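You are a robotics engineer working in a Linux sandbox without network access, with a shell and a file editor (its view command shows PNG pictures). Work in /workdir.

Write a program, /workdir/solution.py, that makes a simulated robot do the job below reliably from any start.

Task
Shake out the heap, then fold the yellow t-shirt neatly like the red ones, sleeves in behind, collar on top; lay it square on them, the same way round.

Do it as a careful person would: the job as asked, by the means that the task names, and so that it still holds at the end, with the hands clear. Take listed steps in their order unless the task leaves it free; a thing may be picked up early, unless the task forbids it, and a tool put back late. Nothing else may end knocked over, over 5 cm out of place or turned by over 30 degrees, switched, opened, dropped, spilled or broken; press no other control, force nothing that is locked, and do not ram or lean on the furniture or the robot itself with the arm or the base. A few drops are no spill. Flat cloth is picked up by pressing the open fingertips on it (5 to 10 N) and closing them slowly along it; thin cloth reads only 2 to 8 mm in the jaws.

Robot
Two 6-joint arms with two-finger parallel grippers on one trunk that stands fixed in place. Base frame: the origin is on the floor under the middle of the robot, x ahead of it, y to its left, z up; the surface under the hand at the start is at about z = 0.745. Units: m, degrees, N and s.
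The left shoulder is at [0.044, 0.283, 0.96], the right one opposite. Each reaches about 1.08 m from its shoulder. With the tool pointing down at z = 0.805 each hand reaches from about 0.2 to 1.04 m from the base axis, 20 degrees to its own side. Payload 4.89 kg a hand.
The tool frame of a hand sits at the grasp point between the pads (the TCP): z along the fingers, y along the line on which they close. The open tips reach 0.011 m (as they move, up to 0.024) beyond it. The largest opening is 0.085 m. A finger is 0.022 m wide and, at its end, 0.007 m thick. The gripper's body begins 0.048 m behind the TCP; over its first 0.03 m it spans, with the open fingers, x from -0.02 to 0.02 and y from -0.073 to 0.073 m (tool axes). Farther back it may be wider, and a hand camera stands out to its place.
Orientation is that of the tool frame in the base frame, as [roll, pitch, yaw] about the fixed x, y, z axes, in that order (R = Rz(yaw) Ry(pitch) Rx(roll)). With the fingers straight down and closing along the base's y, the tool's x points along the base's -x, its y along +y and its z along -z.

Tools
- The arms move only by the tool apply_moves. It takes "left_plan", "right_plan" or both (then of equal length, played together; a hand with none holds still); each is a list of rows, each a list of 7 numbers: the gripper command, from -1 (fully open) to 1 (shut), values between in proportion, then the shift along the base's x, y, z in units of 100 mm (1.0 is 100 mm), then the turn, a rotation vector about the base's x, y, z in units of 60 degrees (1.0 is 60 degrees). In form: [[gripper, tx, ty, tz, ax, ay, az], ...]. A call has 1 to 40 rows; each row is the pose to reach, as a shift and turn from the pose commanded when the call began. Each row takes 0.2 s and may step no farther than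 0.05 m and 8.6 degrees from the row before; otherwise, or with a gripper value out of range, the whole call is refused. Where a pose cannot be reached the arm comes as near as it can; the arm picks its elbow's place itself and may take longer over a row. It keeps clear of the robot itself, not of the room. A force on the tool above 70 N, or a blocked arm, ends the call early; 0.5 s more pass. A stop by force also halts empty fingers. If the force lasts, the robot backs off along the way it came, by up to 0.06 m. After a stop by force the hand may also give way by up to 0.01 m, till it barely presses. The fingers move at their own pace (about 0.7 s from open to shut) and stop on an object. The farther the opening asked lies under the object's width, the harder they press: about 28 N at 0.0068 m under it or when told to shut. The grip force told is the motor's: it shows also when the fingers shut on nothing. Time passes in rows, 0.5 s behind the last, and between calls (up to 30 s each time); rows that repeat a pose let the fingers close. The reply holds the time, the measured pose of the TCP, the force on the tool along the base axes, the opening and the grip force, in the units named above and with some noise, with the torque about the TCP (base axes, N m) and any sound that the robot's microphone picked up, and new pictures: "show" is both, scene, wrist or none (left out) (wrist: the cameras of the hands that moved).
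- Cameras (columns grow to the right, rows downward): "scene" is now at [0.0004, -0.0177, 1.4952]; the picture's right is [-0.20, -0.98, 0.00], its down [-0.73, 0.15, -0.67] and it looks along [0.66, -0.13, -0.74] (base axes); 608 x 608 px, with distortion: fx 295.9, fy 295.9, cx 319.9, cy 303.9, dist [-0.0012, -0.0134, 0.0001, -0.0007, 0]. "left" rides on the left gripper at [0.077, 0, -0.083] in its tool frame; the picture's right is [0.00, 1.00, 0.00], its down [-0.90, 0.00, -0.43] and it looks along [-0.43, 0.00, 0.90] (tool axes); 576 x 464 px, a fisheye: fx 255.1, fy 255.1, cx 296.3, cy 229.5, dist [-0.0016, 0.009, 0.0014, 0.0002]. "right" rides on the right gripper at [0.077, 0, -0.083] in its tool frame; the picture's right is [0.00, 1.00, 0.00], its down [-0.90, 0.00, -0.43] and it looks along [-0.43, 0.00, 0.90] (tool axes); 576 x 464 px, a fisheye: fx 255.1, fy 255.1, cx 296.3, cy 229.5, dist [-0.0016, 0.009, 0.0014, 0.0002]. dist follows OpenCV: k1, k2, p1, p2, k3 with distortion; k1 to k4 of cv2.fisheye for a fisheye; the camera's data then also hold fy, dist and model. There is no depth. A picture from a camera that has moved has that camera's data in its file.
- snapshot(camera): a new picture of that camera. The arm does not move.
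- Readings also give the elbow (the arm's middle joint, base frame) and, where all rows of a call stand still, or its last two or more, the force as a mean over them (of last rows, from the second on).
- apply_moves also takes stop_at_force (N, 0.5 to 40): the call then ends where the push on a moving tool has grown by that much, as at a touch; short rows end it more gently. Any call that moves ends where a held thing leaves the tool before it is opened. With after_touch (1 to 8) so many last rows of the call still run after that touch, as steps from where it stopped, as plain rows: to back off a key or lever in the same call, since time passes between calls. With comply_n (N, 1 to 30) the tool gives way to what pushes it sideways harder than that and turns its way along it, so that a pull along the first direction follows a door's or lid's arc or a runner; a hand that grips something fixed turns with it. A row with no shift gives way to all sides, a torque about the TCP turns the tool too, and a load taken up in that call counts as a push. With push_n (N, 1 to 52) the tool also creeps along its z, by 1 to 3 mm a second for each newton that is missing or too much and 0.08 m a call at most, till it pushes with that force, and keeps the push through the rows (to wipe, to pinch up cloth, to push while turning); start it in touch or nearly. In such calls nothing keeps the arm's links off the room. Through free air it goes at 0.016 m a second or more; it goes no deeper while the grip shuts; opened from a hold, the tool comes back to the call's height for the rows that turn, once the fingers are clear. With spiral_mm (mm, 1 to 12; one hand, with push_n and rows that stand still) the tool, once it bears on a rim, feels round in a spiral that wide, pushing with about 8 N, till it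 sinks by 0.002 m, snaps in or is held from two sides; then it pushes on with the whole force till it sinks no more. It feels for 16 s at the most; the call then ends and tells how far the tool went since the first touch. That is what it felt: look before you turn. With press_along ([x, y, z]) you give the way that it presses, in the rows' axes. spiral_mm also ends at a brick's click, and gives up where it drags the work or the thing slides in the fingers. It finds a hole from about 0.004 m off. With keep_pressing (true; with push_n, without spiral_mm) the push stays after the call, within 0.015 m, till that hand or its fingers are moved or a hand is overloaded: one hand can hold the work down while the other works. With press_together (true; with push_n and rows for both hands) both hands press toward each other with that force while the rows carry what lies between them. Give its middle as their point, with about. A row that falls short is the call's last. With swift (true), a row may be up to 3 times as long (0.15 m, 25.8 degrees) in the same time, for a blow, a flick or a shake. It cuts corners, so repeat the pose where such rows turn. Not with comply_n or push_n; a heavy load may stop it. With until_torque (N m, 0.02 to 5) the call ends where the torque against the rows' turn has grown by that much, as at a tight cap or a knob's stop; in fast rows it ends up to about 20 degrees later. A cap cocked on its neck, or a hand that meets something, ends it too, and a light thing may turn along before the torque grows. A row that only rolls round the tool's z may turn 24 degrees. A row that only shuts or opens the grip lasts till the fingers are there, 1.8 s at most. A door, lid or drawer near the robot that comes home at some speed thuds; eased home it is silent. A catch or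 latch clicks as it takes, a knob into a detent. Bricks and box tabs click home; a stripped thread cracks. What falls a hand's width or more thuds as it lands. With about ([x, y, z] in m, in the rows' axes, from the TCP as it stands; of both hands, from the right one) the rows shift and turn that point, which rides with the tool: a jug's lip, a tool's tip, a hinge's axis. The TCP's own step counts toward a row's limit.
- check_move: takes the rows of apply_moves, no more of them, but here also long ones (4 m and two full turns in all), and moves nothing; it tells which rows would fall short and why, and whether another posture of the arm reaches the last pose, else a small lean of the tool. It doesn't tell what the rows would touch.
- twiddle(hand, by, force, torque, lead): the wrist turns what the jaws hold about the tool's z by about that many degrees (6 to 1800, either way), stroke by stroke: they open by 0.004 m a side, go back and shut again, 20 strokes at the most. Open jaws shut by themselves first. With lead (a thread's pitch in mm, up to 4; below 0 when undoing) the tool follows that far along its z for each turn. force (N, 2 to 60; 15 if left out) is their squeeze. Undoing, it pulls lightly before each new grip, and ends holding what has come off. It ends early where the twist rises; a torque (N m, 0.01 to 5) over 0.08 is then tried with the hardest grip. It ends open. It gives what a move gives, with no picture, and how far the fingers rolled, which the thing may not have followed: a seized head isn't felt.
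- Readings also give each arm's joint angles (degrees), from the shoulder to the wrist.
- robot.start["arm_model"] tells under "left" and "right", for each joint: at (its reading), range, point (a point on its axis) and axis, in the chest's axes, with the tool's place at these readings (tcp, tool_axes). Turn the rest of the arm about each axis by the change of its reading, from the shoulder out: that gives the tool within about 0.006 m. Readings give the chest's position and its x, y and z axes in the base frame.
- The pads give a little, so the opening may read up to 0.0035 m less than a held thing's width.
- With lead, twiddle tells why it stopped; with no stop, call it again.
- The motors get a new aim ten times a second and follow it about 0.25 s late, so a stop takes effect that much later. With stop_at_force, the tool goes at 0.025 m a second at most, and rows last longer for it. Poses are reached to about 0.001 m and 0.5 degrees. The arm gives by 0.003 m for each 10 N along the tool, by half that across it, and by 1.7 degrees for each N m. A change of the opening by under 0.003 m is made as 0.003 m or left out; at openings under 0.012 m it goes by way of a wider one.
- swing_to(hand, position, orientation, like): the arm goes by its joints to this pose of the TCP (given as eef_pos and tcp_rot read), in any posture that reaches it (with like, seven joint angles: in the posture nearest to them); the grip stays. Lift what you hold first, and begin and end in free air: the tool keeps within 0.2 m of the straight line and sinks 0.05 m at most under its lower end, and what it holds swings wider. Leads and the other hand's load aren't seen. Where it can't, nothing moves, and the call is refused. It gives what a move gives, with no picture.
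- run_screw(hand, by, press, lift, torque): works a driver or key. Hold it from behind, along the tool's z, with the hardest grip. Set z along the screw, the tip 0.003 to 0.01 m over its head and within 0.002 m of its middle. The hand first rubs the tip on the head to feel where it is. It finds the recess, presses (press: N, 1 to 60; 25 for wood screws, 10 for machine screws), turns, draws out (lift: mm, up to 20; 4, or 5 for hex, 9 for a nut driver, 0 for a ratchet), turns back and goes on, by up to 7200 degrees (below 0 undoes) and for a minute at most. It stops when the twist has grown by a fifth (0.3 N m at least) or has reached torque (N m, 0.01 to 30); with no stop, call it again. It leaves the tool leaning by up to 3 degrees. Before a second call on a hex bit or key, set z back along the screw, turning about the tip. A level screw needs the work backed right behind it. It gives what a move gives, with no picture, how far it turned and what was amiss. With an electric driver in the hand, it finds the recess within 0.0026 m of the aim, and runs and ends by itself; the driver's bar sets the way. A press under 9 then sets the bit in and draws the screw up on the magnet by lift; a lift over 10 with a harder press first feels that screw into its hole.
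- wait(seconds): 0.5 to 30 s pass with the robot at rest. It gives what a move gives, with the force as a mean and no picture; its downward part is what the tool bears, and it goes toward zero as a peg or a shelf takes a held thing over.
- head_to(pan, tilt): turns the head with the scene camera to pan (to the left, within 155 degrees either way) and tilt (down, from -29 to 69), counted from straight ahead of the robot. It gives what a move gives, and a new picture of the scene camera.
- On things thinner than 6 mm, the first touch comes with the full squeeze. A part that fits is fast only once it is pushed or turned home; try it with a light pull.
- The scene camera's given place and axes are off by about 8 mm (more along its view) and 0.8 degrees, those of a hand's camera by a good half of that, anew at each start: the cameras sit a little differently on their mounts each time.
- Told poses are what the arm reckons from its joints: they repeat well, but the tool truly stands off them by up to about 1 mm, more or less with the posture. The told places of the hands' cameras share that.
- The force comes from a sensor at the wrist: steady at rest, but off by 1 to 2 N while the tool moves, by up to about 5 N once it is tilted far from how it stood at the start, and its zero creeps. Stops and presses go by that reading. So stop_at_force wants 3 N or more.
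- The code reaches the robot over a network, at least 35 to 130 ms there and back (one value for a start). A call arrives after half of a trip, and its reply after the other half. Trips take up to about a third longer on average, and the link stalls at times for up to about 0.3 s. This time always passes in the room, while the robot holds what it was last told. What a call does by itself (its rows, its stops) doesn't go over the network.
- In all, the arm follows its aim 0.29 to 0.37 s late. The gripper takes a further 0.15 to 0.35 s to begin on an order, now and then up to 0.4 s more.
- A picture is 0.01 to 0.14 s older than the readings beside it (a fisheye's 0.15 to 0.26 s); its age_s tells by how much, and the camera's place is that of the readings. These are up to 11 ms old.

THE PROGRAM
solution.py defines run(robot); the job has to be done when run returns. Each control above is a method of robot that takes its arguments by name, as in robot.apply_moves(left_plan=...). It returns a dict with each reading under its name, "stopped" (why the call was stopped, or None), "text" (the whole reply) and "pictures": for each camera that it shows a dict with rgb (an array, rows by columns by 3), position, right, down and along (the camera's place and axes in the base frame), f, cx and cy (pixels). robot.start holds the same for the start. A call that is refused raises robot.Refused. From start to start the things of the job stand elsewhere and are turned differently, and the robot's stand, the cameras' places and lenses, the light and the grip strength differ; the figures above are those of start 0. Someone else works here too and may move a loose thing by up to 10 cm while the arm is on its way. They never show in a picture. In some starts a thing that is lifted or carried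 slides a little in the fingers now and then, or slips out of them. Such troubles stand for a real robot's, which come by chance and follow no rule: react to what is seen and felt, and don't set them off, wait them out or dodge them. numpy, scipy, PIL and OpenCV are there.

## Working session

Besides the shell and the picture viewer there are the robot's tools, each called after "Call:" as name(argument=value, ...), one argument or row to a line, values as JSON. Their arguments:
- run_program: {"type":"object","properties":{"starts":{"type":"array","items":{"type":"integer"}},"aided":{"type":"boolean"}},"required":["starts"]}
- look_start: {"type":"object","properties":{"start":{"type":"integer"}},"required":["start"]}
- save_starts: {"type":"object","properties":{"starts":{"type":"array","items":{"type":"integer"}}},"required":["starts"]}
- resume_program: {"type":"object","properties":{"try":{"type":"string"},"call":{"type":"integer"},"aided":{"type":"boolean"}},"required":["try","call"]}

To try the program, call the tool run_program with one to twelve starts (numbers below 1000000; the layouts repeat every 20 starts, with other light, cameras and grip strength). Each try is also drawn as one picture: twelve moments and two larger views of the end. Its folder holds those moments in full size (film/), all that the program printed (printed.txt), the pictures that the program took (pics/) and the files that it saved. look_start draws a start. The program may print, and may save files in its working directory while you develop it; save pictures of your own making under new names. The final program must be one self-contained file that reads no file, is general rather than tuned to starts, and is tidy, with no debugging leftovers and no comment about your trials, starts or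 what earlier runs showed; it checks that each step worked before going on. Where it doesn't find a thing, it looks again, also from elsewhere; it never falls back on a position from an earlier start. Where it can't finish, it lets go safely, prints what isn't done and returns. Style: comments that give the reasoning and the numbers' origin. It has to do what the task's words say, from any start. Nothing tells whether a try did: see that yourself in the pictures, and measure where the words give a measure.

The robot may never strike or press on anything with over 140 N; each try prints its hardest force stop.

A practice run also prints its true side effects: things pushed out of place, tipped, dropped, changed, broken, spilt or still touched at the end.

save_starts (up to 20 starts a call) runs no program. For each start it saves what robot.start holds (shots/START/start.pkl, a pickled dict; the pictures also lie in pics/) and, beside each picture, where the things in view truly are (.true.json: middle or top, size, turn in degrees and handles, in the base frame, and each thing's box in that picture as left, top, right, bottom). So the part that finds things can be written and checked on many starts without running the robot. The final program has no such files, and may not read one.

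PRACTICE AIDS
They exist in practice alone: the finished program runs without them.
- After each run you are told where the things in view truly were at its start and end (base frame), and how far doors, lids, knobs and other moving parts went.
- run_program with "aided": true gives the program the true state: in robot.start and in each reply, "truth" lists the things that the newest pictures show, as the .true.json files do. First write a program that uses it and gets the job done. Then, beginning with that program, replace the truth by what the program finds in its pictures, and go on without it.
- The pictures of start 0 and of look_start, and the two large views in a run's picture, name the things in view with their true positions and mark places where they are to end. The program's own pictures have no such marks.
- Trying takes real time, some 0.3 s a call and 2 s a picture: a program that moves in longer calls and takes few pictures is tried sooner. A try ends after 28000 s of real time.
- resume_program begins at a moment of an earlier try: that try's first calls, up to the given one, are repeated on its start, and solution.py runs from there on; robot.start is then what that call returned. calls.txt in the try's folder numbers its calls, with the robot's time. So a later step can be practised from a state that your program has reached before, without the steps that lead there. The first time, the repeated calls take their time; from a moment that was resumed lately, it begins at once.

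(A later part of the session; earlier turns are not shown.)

View /workdir/v/m0.jpg

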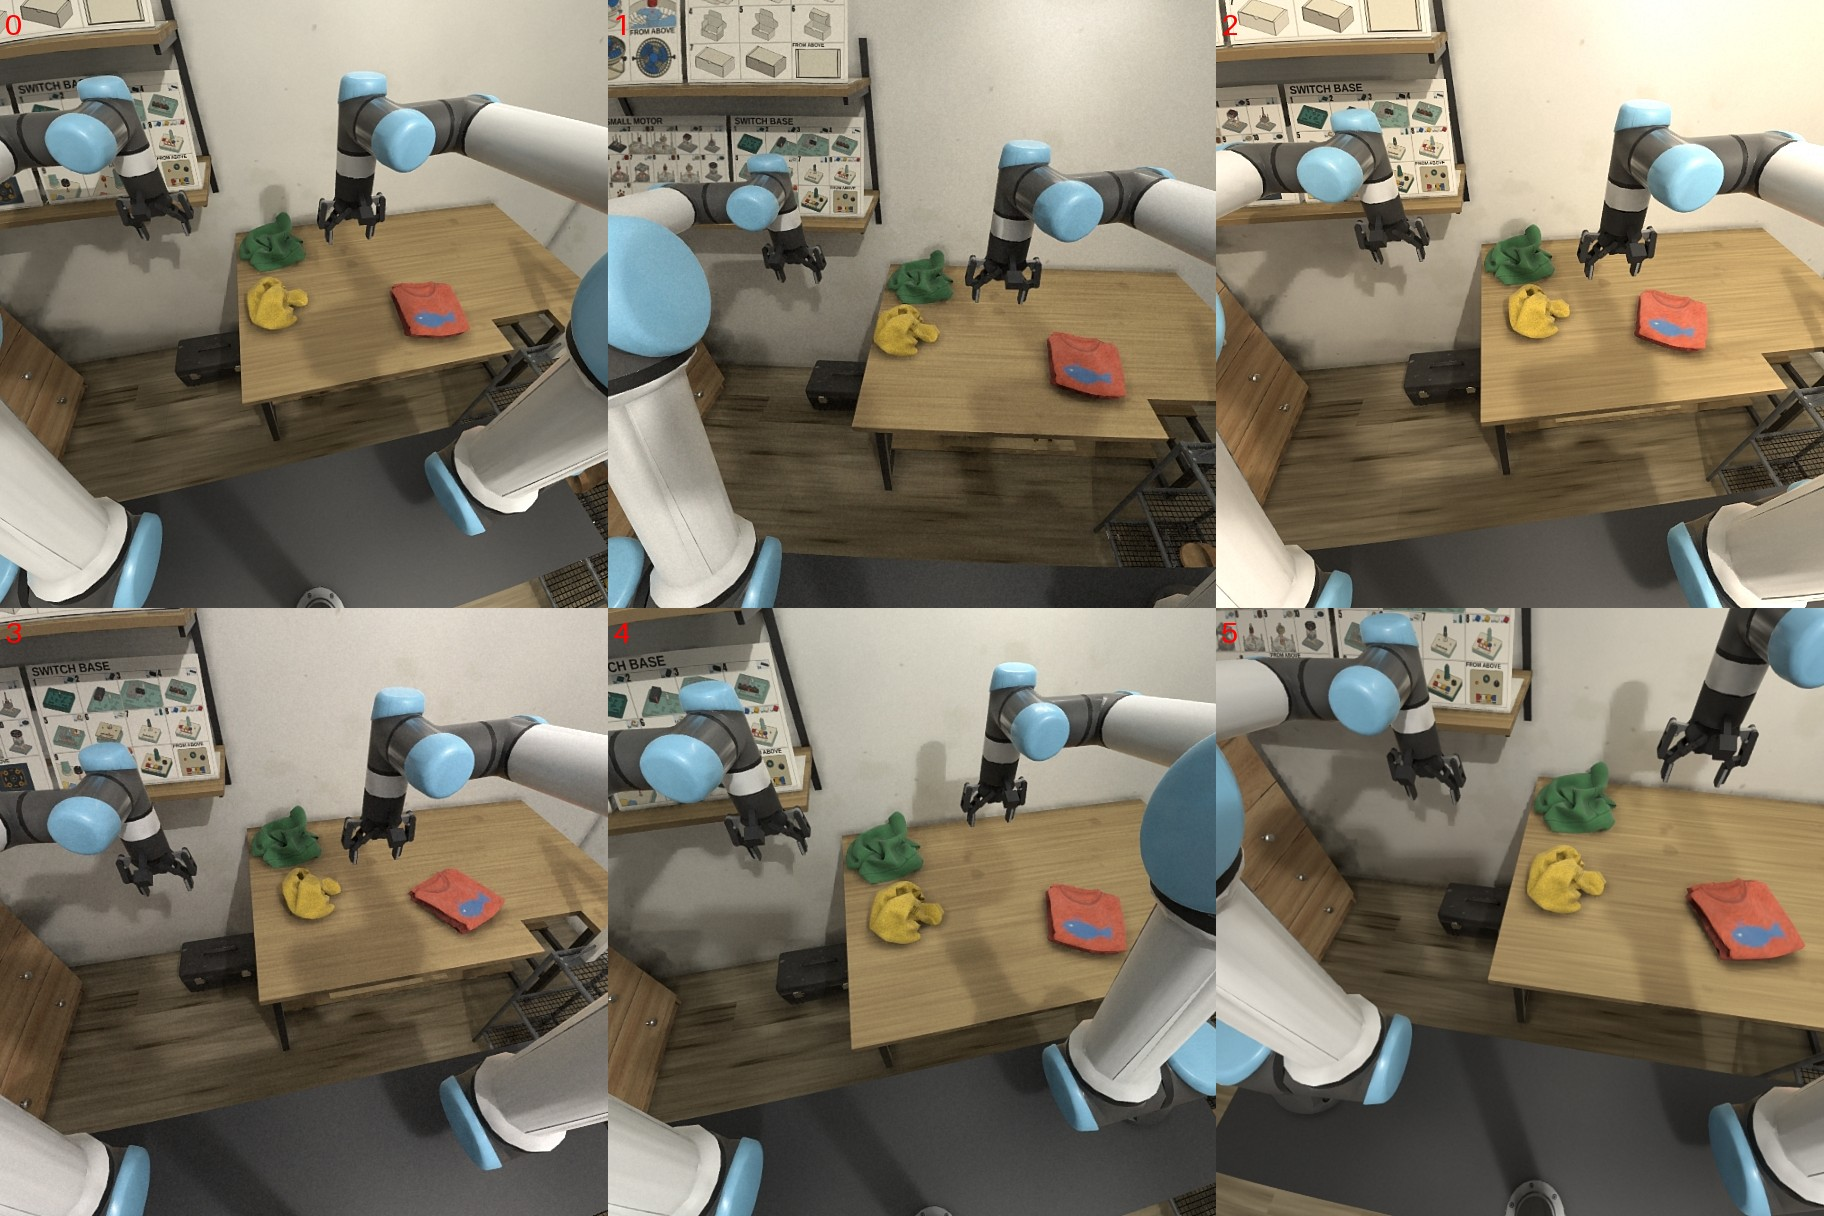

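View /workdir/v/m6.jpg

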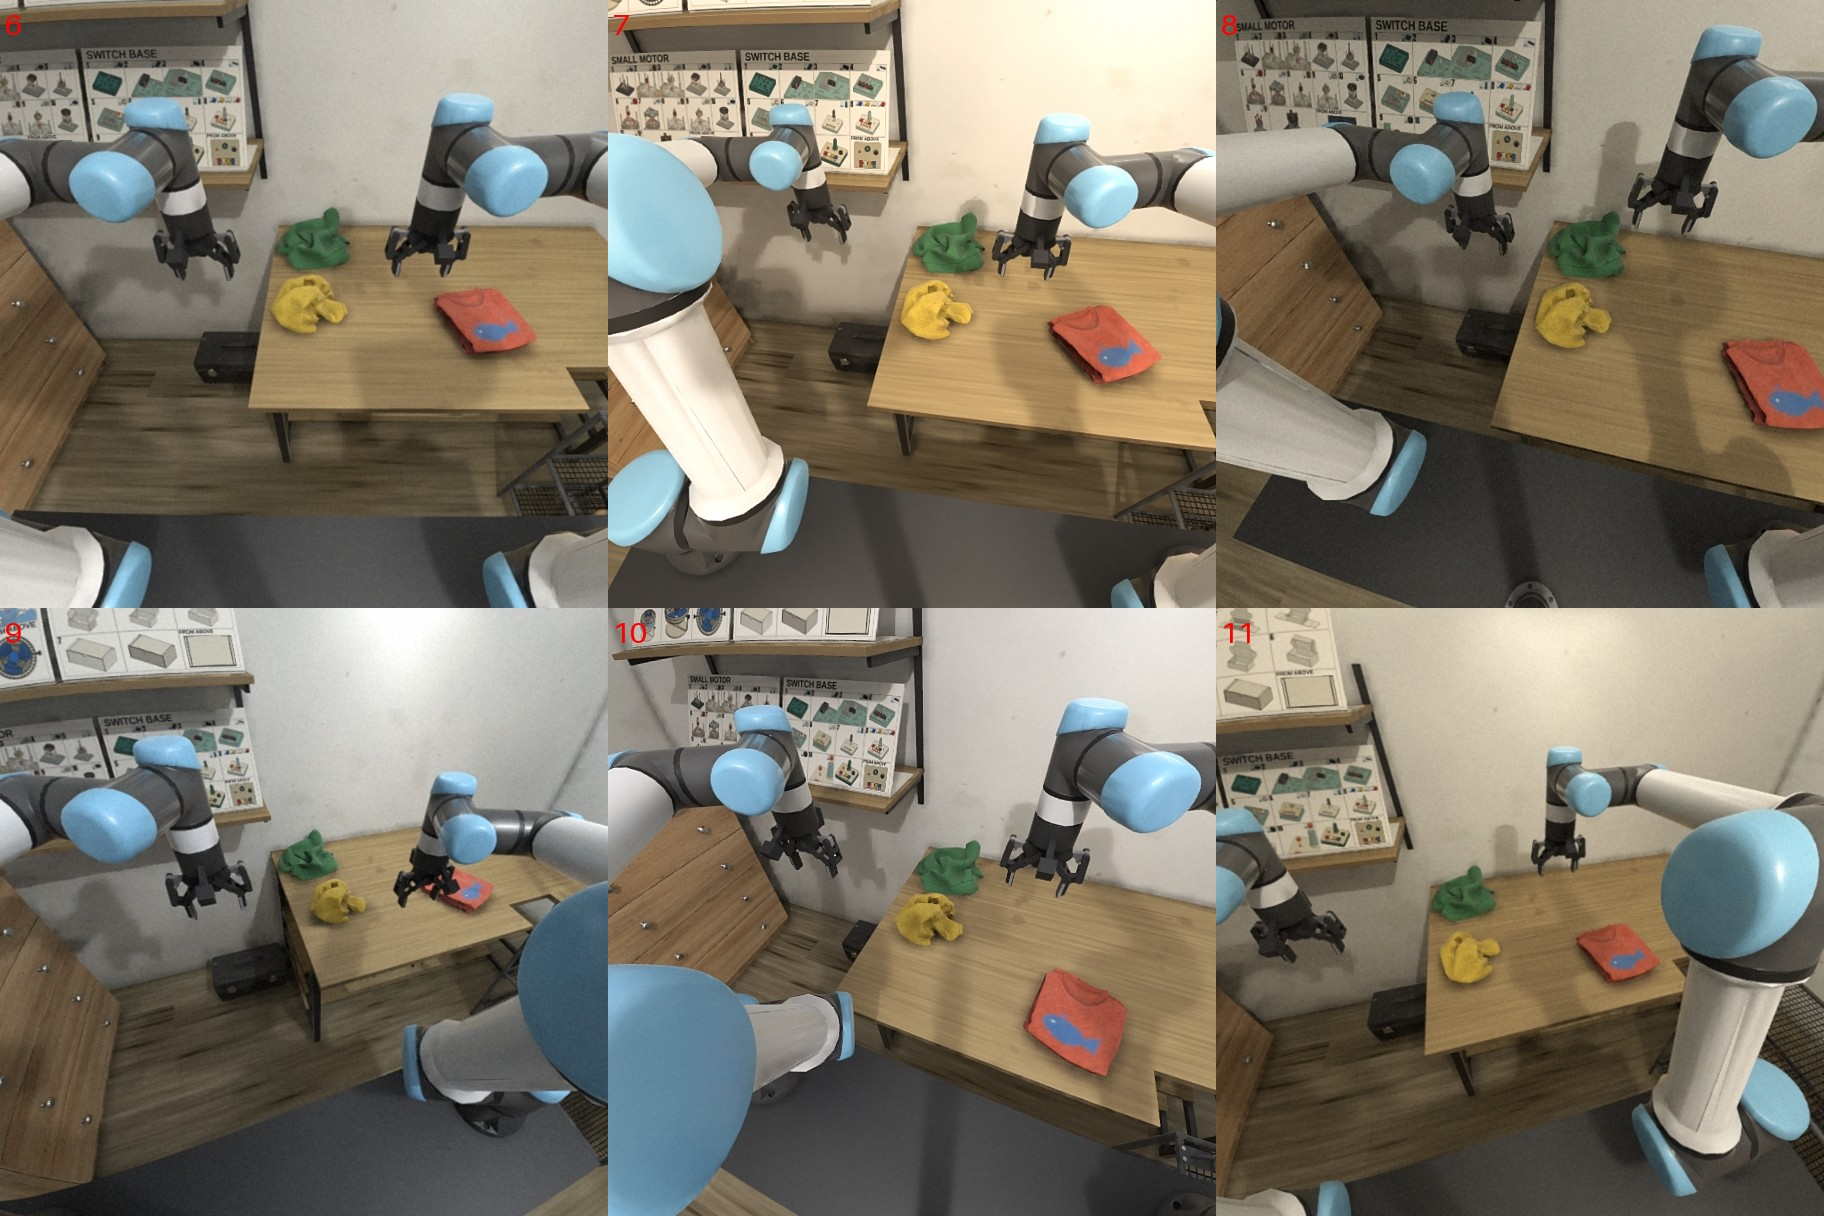

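```bash
cd /workdir; cat > geo.py <<'EOF'
import numpy as np, cv2, pickle, json
def project(cam, P):
    P=np.asarray(P,float); d=P-np.asarray(cam['position'])
    x=d@np.asarray(cam['right']); y=d@np.asarray(cam['down']); z=d@np.asarray(cam['along'])
    k=list(cam['dist'])
    if cam['model']=='fisheye':
        r=np.hypot(x,y)+1e-12; th=np.arctan2(r,z)
        td=th*(1+k[0]*th**2+k[1]*th**4+k[2]*th**6+k[3]*th**8)
        u=x/r*td; v=y/r*td; ok=th<1.12
    else:
        zz=np.maximum(z,1e-3); a=x/zz; b=y/zz; r2=a*a+b*b
        g=1+k[0]*r2+k[1]*r2**2+k[4]*r2**3
        u=a*g+2*k[2]*a*b+k[3]*(r2+2*a*a); v=b*g+k[2]*(r2+2*b*b)+2*k[3]*a*b; ok=(z>0.02)&(r2<2.6)
    return cam['f']*u+cam['cx'], cam['fy']*v+cam['cy'], ok
def ortho(cam, x0,x1,y0,y1,res=0.002,z=0.745):
    # rows: x from x1 down to x0; cols: y from y1 down to y0
    xs=np.arange(x1,x0,-res); ys=np.arange(y1,y0,-res)
    X,Y=np.meshgrid(xs,ys,indexing='ij')
    u,v,ok=project(cam,np.stack([X,Y,np.full_like(X,z)],-1))
    u=np.where(ok,u,-10); 
    return cv2.remap(cam['rgb'],u.astype(np.float32),v.astype(np.float32),cv2.INTER_CUBIC)
def load(png):
    c=json.load(open(png[:-4]+'.json')); c['rgb']=cv2.imread(png)[...,::-1].copy(); return c
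EOF
python3 -c "
from geo import *
T=[]
for i in range(20):
    s=pickle.load(open(f'shots/{i}/start.pkl','rb'))
    o=ortho(s['pictures']['scene'],0.0,1.3,-1.2,0.7,0.005).copy()
    for y in (0.42,-0.42): cv2.circle(o,(int((0.7-y)/0.005),int((1.3-0.06)/0.005)),5,(255,0,0),-1)
    for x in (0.5,1.0): cv2.line(o,(0,int((1.3-x)/.005)),(400,int((1.3-x)/.005)),(0,0,255),1)
    for y in (0,-0.5): cv2.line(o,(int((0.7-y)/.005),0),(int((0.7-y)/.005),300),(0,0,255),1)
    cv2.putText(o,str(i),(5,25),0,0.8,(255,0,0),2); T.append(o)
M=np.vstack([np.hstack(T[i:i+5]) for i in range(0,20,5)])
cv2.imwrite('v/o.jpg',M[...,::-1])
"
```

```text
(no output)
```

View /workdir/v/o.jpg

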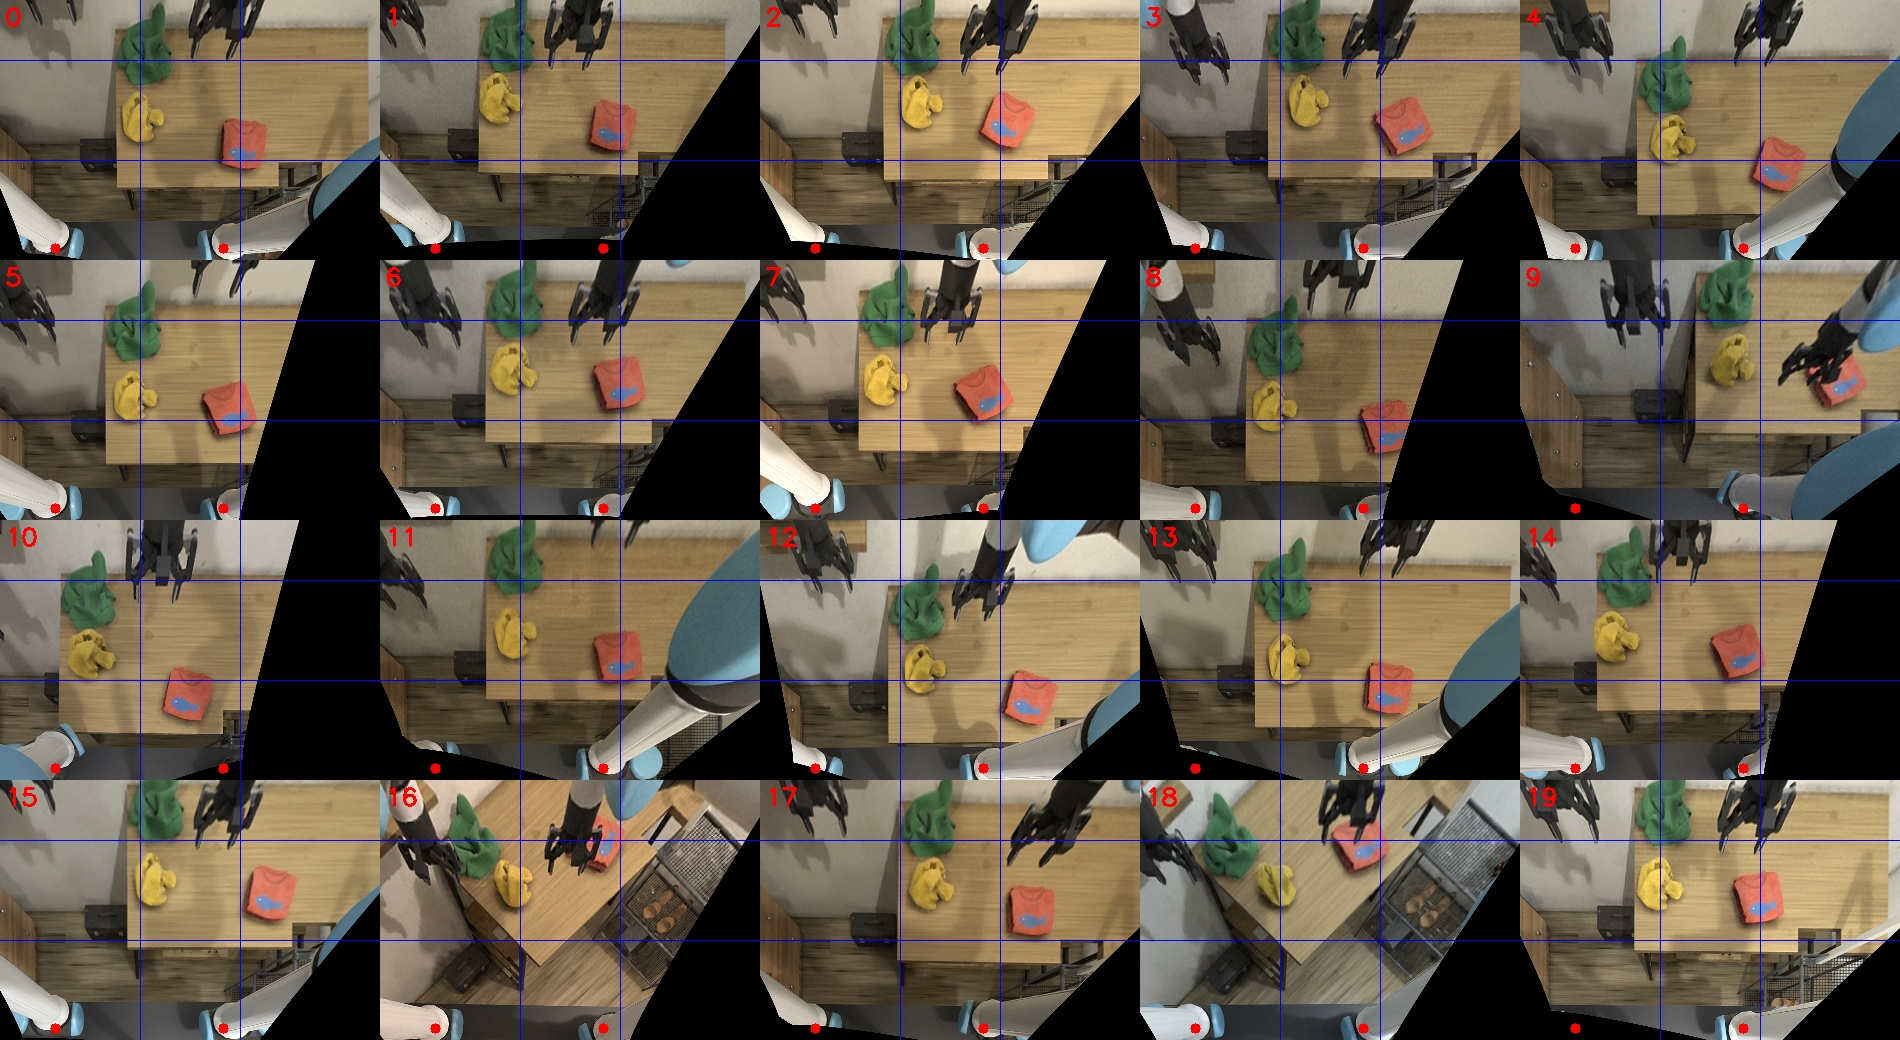

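```bash
cd /workdir; which gcc g++ cc clang; python3 --version; python3 -c "import numba" ; python3 -c "import matplotlib"; mkdir -p src; cat > src/base.py <<'EOF'
import time
import numpy as np
import cv2
from scipy.spatial.transform import Rotation as Rot, Slerp

HANDS = ("left", "right")
def unit(v):
    v = np.asarray(v, float); return v / (np.linalg.norm(v) + 1e-12)
def tool(z, y):
    z = unit(z); y = np.asarray(y, float); y = unit(y - z * (y @ z))
    return Rot.from_matrix(np.column_stack([np.cross(y, z), y, z]))
def down(yaw=0.0):
    a = np.radians(yaw); return tool([0, 0, -1], [-np.sin(a), np.cos(a), 0])
def grip_for(w):
    return float(np.clip(1 - 2 * w / 0.085, -1, 1))

class Bot:
    def __init__(s, robot):
        s.r = robot; s.last = robot.start
        s.g = {h: (-1.0 if s.last[h + "_gripper_force"] < 1 and s.last[h + "_gripper_width"] > 0.08 else 1.0 if s.last[h + "_gripper_force"] > 1 else grip_for(s.last[h + "_gripper_width"])) for h in HANDS}
    def pos(s, h): return np.array(s.last[h + "_eef_pos"])
    def rot(s, h): return Rot.from_euler("xyz", s.last[h + "_tcp_rot"], degrees=True)
    def log(s, tag):
        L = s.last
        print(tag, "t=%.1f" % L["clock"], "real=%.0f" % (time.time() - T0), L["stopped"], *[(h[0], L[h + "_eef_pos"], L[h + "_wrist_force"], L[h + "_gripper_width"]) for h in HANDS], flush=True)
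    def path(s, paths, step=0.045, turn=8.0, **kw):
        """paths: {hand: [(pos, rot, grip), ...]} equal length; None keeps the value."""
        cur = {h: (s.pos(h), s.rot(h), s.g[h]) for h in paths}
        rows = {h: [] for h in paths}
        for k in range(len(next(iter(paths.values())))):
            nxt = {}
            for h in paths:
                p, r, g = paths[h][k]
                nxt[h] = (cur[h][0] if p is None else np.asarray(p, float), cur[h][1] if r is None else r, cur[h][2] if g is None else g)
            n = max(1, *[int(np.ceil(max(np.linalg.norm(nxt[h][0] - cur[h][0]) / step, np.degrees((nxt[h][1] * cur[h][1].inv()).magnitude()) / turn) - 1e-6)) for h in paths])
            for h in paths:
                rv = (nxt[h][1] * cur[h][1].inv()).as_rotvec()
                for i in range(1, n + 1):
                    t = i / n
                    rows[h].append((cur[h][0] + t * (nxt[h][0] - cur[h][0]), Rot.from_rotvec(rv * t) * cur[h][1], cur[h][2] + t * (nxt[h][2] - cur[h][2])))
            cur = nxt
        N = len(next(iter(rows.values())))
        base = {h: (s.pos(h), s.rot(h)) for h in paths}
        for a in range(0, N, 40):
            plans = {h + "_plan": [[float(g), *((p - base[h][0]) * 10).tolist(), *((r * base[h][1].inv()).as_rotvec(degrees=True) / 60).tolist()] for p, r, g in rows[h][a:a + 40]] for h in paths}
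            s.last = s.r.apply_moves(**plans, **kw)
            for h in paths:
                base[h] = rows[h][a:a + 40][-1][:2]; s.g[h] = rows[h][a:a + 40][-1][2]
            if s.last["stopped"]: break
        return s.last
    def go(s, h, p=None, r=None, g=None, **kw):
        return s.path({h: [(p, r, g)]}, **kw)
    def snap(s, cam):
        return s.r.snapshot(camera=cam)["pictures"][cam]
    def head(s, pan, tilt):
        s.last = s.r.head_to(pan=pan, tilt=tilt); return s.last["pictures"]["scene"]
T0 = time.time()
EOF
cat > e.py <<'EOF'
def run(robot):
    b = Bot(robot)
    print([t for t in robot.start.get("truth", [])])
    b.go("right", [0.66, -0.0, 0.90], down(0), grip_for(0.06)); b.log("above")
    b.snap("right")
    b.go("right", [0.66, -0.0, 0.785]); b.log("down")
    b.go("right", g=1); b.log("shut"); print(b.last["text"])
    b.go("right", [0.58, -0.12, 1.1]); b.log("lift")
    b.snap("scene")
    b.go("right", [0.58, -0.12, 1.4], tool([1,0.5,-0.4],[-0.5,1,0])); b.log("lift")
    b.head(-12, 30)
    print(b.last.get("truth"))
    b.go("left", [0.5, 0.3, 1.15], tool([0.2,-1,0],[1,0,0])); b.log("left")
    b.snap("left"); b.snap("right"); b.snap("scene")
    print(b.last["text"])
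EOF
cat src/base.py e.py > solution.py
```

```text
Python 3.13.15which: no gcc in (/usr/local/sbin:/usr/local/bin:/usr/sbin:/usr/bin:/sbin:/bin)
which: no g++ in (/usr/local/sbin:/usr/local/bin:/usr/sbin:/usr/bin:/sbin:/bin)
which: no cc in (/usr/local/sbin:/usr/local/bin:/usr/sbin:/usr/bin:/sbin:/bin)
which: no clang in (/usr/local/sbin:/usr/local/bin:/usr/sbin:/usr/bin:/sbin:/bin)
Traceback (most recent call last):
  File "<string>", line 1, in <module>
    import numba
ModuleNotFoundError: No module named 'numba'
Traceback (most recent call last):
  File "<string>", line 1, in <module>
    import matplotlib
ModuleNotFoundError: No module named 'matplotlib'
```

Call:
run_program(
  starts=[0],
  aided=true,
)

```text
start 0: the program ran to its end; ended at 17 s after 12 calls; force stops 0; side effects: child tee is still touched; picture: runs/002_start0/film.png
truly, at the start (base frame, m): yellow t-shirt middle [0.667, -0.001, 0.777], its own corners (two of the hem, then the upper outer ends) [[0.635, 0.05, 0.746], [0.692, 0.011, 0.746], [0.681, -0.107, 0.748], [0.639, -0.036, 0.746]], the middle of its top edge [0.639, -0.023, 0.804], 18% lying open; switch base leaflet middle [0.979, 0.362, 1.213], turned -90.0 degrees
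truly, at the end (base frame, m): yellow t-shirt middle [0.615, -0.09, 1.361], its own corners (two of the hem, then the upper outer ends) [[0.62, -0.069, 1.185], [0.648, -0.079, 1.359], [0.699, -0.112, 1.328], [0.648, -0.08, 1.329]], the middle of its top edge [0.597, -0.121, 1.369], 11% lying open
 force: [0.22, 0.34, 0.34]
left_torque: [-0.12, 0.03, 0.0]
left_gripper_width: 0.0851
left_gripper_force: 0.0
left_joint angles: [6.8, 14.0, 0.0, 80.1, 94.1, 90.0, 6.8]
left_elbow: [0.1608, 0.4009, 1.372]
right_eef_pos: [0.6605, -0.0009, 0.7883]
right_tcp_rot: [-179.8, 0.2, -180.0]
right_wrist_force: [-0.3, -1.9, 8.7]
right_mean force: [-0.53, -1.37, 6.87]
right_torque: [-0.02, 0.03, 0.01]
right_gripper_width: 0.0163
right_gripper_force: 25.1
right_joint angles: [24.4, 45.2, 0.0, 80.6, 125.9, 90.3, 24.4]
right_elbow: [0.3319, -0.289, 1.2591]
right joints allow a turn about the tool's z of: [150.0, -200.0]
chest position: [-0.0003, -0.0, 0.96]
chest axes: [[1.0, 0.0, 0.0002], [0.0, 1.0, 0.0001], [-0.0002, -0.0001, 1.0]]
head pan, tilt: [-11.5, 47.7]
lift t=9.5 real=57 None ('l', [0.6338, 0.2169, 1.102], [-0.3, -0.1, 0.8], 0.0851) ('r', [0.58, -0.1194, 1.0965], [0.1, 0.2, -0.7], 0.0154)
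lift t=12.3 real=80 None ('l', [0.6339, 0.217, 1.1019], [-0.5, -0.1, -0.6], 0.0851) ('r', [0.5792, -0.1203, 1.4007], [-2.1, 2.1, -4.3], 0.0144)
[{'name': 'yellow t-shirt', 'centre': [0.615, -0.091, 1.362], 'corners': [[0.537, -0.079, 1.329], [0.547, -0.137, 1.372], [0.698, -0.121, 1.34], [0.683, -0.046, 1.291]], 'top_z': 1.444, 'own_corners': [[0.62, -0.07, 1.185], [0.648, -0.079, 1.359], [0.699, -0.112, 1.329], [0.648, -0.081, 1.33]], 'lies_open': 0.11, 'neck': [0.597, -0.121, 1.369]}, {'name': 'switch base leaflet', 'centre': [0.979, 0.362, 1.213], 'size': [0.42, 0.193, 0.265], 'yaw': -90.0, 'tilt': 0, 'foot_top_z': [1.08, 1.345]}]
left t=17.2 real=127 None ('l', [0.5008, 0.3002, 1.1501], [3.2, -0.5, -1.0], 0.0851) ('r', [0.5793, -0.1201, 1.4003], [-2.3, 2.1, -3.6], 0.0144)
clock: 17.2
left_eef_pos: [0.5008, 0.3002, 1.1501]
left_tcp_rot: [-158.3, 88.1, 123.3]
left_wrist_force: [3.2, -0.5, -1.0]
left_torque: [-0.16, 0.02, -0.37]
left_gripper_width: 0.0851
left_gripper_force: 0.1
left_joint angles: [-35.7, 1.1, 0.0, 107.9, 23.3, 24.2, -175.4]
left_elbow: [0.0711, 0.4191, 1.385]
right_eef_pos: [0.5793, -0.1201, 1.4003]
right_tcp_rot: [179.9, 70.3, -153.4]
right_wrist_force: [-2.3, 2.1, -3.6]
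right_torque: [0.14, -0.33, -0.41]
right_gripper_width: 0.0144
right_gripper_force: 19.8
right_joint angles: [10.9, -10.8, 0.0, 99.2, 158.0, 75.1, -5.4]
right_elbow: [-0.0192, -0.4281, 1.378]
left joints allow a turn about the tool's z of: [0.0, -350.0]
chest position: [-0.0, 0.0001, 0.96]
chest axes: [[1.0, 0.0, -0.0001], [0.0, 1.0, 0.0], [0.0001, 0.0, 1.0]]
head pan, tilt: [-12.1, 30.0]
```

```bash
cd /workdir; ls -R runs/002_start0 | head -60; cat runs/002_start0/calls.txt | cut -c1-200; grep real= runs/002_start0/printed.txt | cut -c1-60
```

```text
runs/002_start0:
calls.txt
film
film.png
pics
printed.txt
solution.py

runs/002_start0/film:
00_0s.png
01_0s.png
02_7s.png
03_7s.png
04_10s.png
05_10s.png
06_14s.png
07_14s.png
08_17s.png
09_17s.png
10_17s.png
11_17s.png

runs/002_start0/pics:
000_left.json
000_left.png
000_right.json
000_right.png
000_scene.json
000_scene.png
002_right.json
002_right.png
007_scene.json
007_scene.png
009_scene.json
009_scene.png
011_left.json
011_left.png
012_right.json
012_right.png
013_scene.json
013_scene.png
1 2.3 s apply_moves
2 2.3 s snapshot
3 3.6 s apply_moves
4 7.1 s apply_moves
5 9.5 s apply_moves
6 9.6 s snapshot
7 12.3 s apply_moves
8 13.5 s head_to
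9 17.2 s apply_moves
10 17.3 s snapshot
11 17.3 s snapshot
12 17.4 s snapshot
above t=2.3 real=1 None ('l', [0.6337, 0.2171, 1.1021], [-0.
down t=3.6 real=6 None ('l', [0.6338, 0.217, 1.102], [0.3, 0
shut t=7.1 real=36 None ('l', [0.6337, 0.217, 1.102], [0.2, 
lift t=9.5 real=57 None ('l', [0.6338, 0.2169, 1.102], [-0.3
lift t=12.3 real=80 None ('l', [0.6339, 0.217, 1.1019], [-0.
left t=17.2 real=127 None ('l', [0.5008, 0.3002, 1.1501], [3
```

View /workdir/runs/002_start0/film.png

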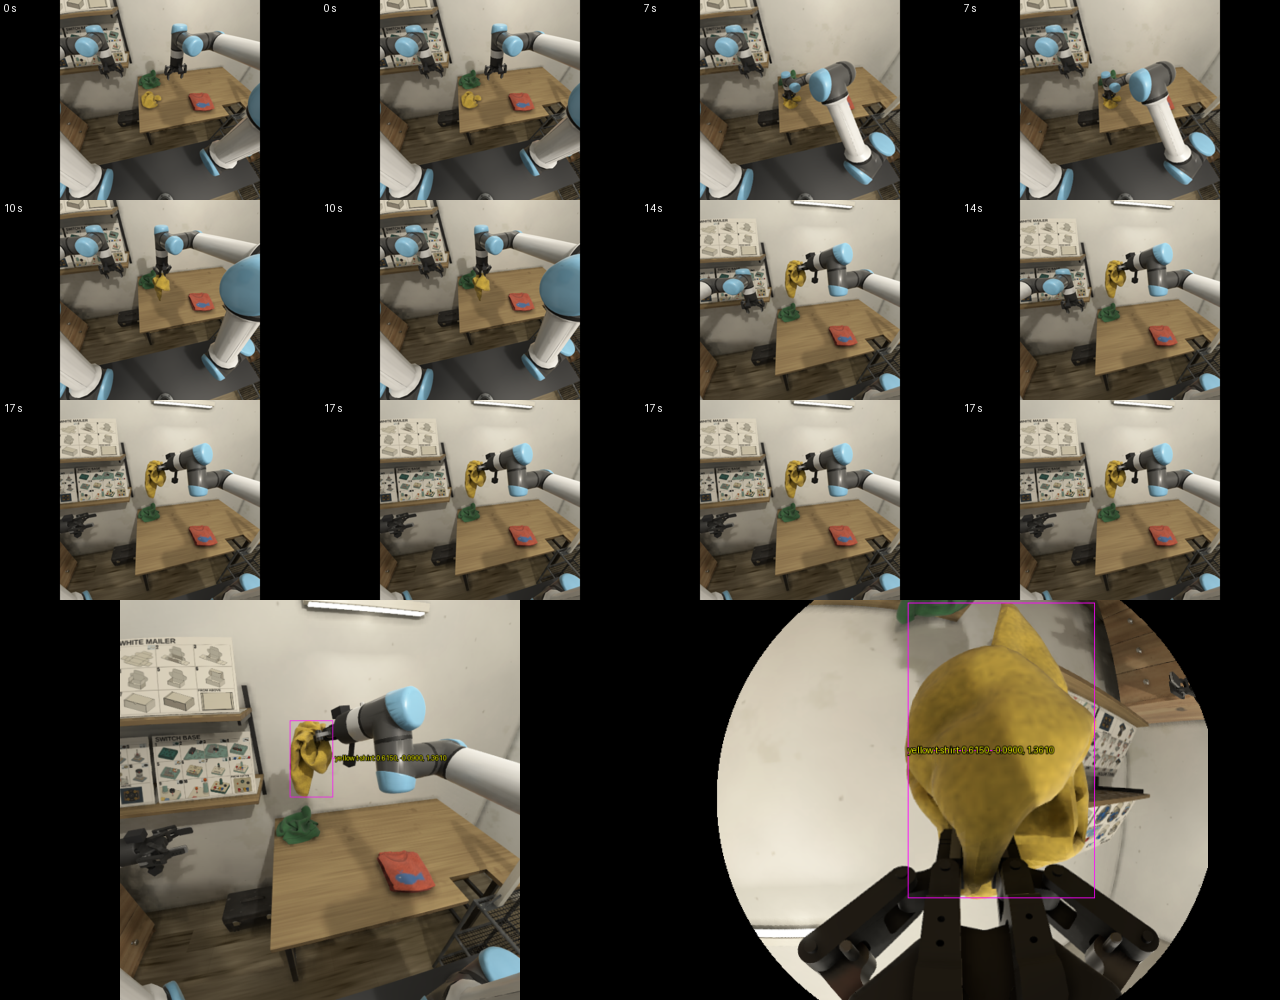

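```bash
cd /workdir; python3 -c "
from geo import *
T=[]
for f,h in (('shots/0/pics/000_right.png',0),('shots/0/pics/000_left.png',0),('runs/002_start0/pics/002_right.png',0)):
    c=load(f); o=ortho(c,0.52,0.82,-0.15,0.15,0.0005,0.765).copy()
    t=json.load(open('shots/0/pics/000_scene.true.json'))['things'][0]
    for k,p in enumerate(t['own_corners']+[t['neck']]):
        cv2.putText(o,str(k),(int((0.15-p[1])/.0005),int((0.82-p[0])/.0005)),0,0.7,(255,0,0),2)
    T.append(o[:600,:600])
U=[]
for f,x,y in (('shots/0/pics/000_right.png',0.57,-0.52),('shots/4/pics/000_right.png',0.479,-0.57),('shots/10/pics/000_right.png',0.428,-0.213)):
    c=load(f); U.append(ortho(c,x-.18,x+.18,y-.18,y+.18,0.0006,0.786)[:600,:600])
cv2.imwrite('v/a.jpg',np.vstack([np.hstack(T),np.hstack(U)])[...,::-1])
"
```

```text
(no output)
```

View /workdir/v/a.jpg

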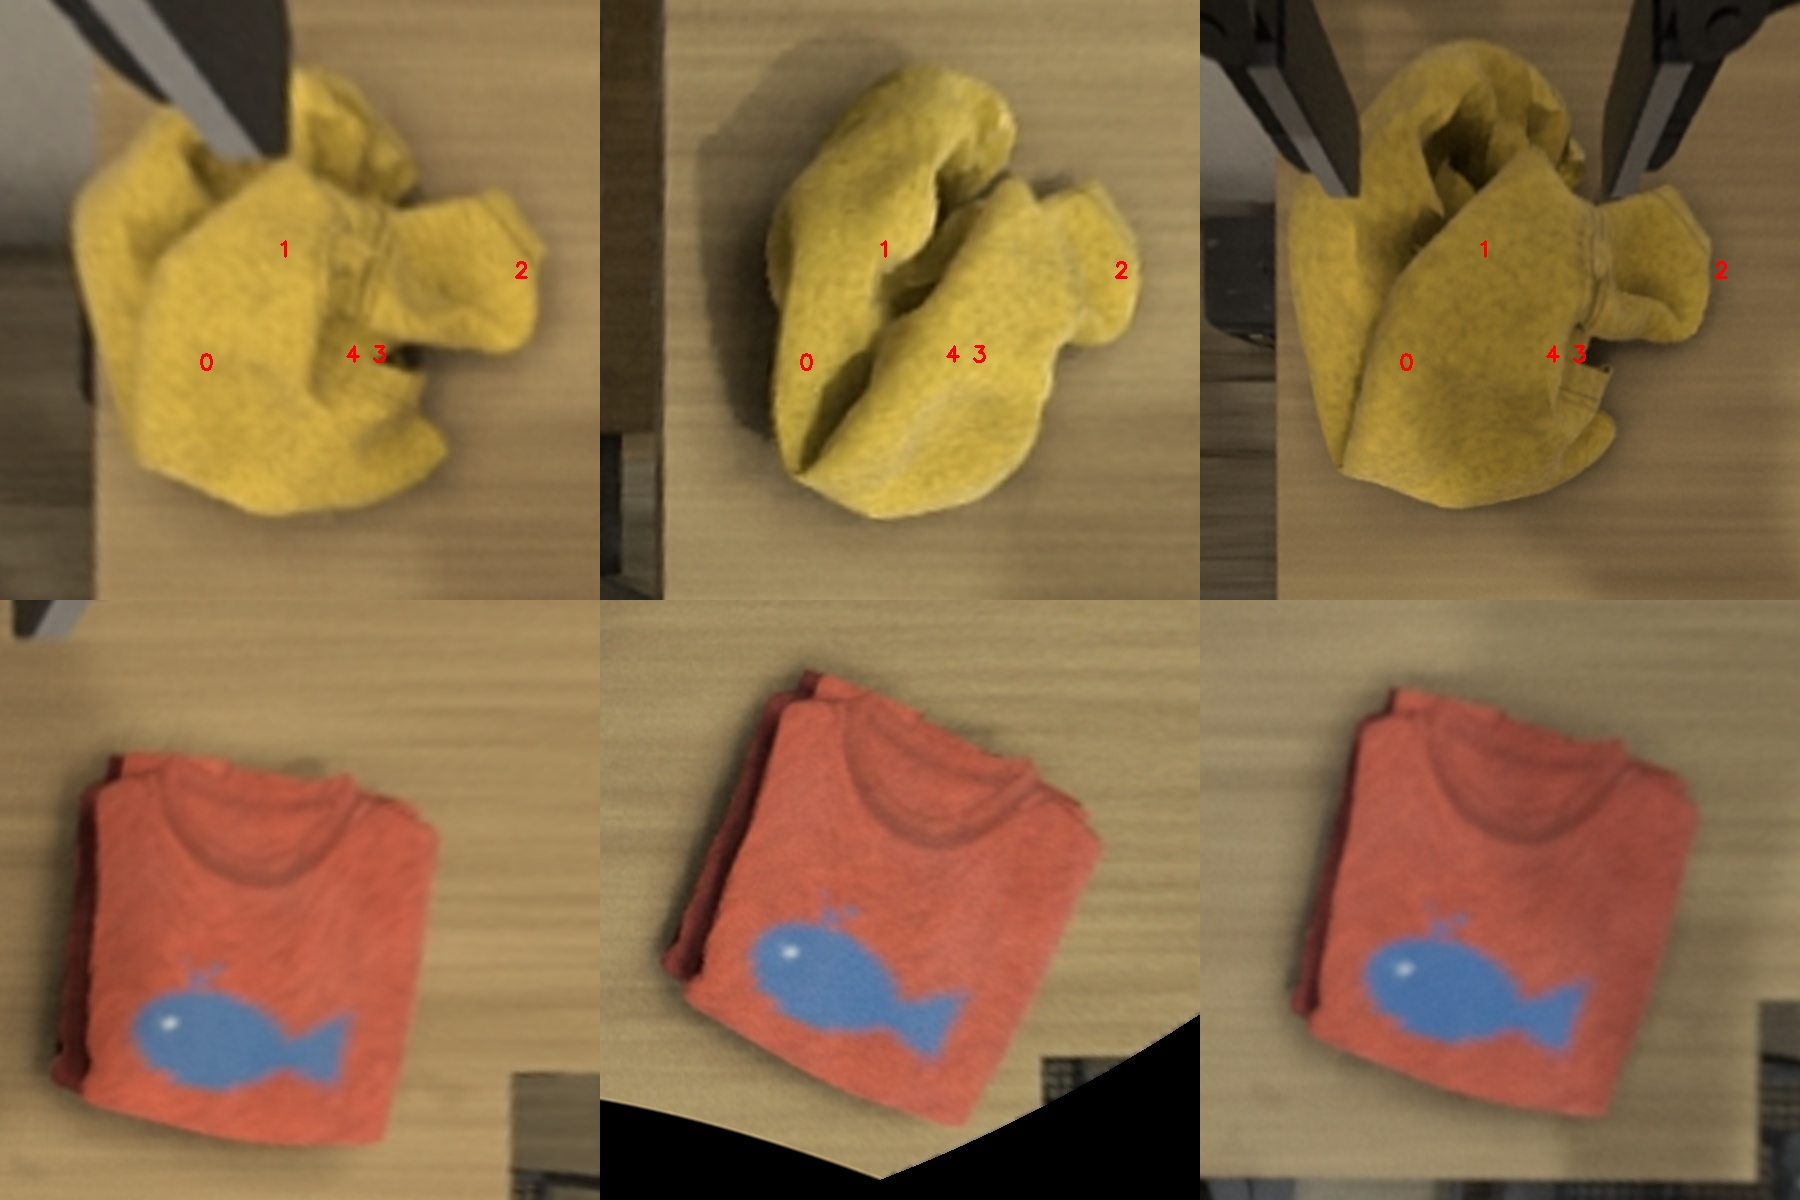

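```bash
cd /workdir; cat > e.py <<'EOF'
def shirt(L):
    return [t for t in L["truth"] if "yellow" in t["name"]][0]
def run(robot):
    b = Bot(robot)
    print("abs", time.time())
    t = shirt(robot.start); c = np.array(t["centre"]); p = np.array(t["own_corners"][2])
    d = unit((p - c)[:2]); p[:2] -= 0.015 * d
    yaw = np.degrees(np.arctan2(d[1], d[0])) + 90
    b.path({"right": [([p[0], p[1], 0.86], down(yaw), grip_for(0.05)), ([p[0], p[1], 0.765], None, None), (None, None, 1), ([c[0]-0.08, c[1]-0.12, 1.1], None, None)]})
    b.log("up")
    b.go("right", [c[0]-0.1, c[1]-0.15, 1.45], tool([1,0.5,-0.4],[-0.5,1,0])); b.log("lift")
    b.head(np.degrees(np.arctan2(c[1]-0.15, c[0]-0.1)), 30)
    print(shirt(b.last))
    print("abs", time.time())
EOF
cat src/base.py e.py > solution.py
```

```text
(no output)
```

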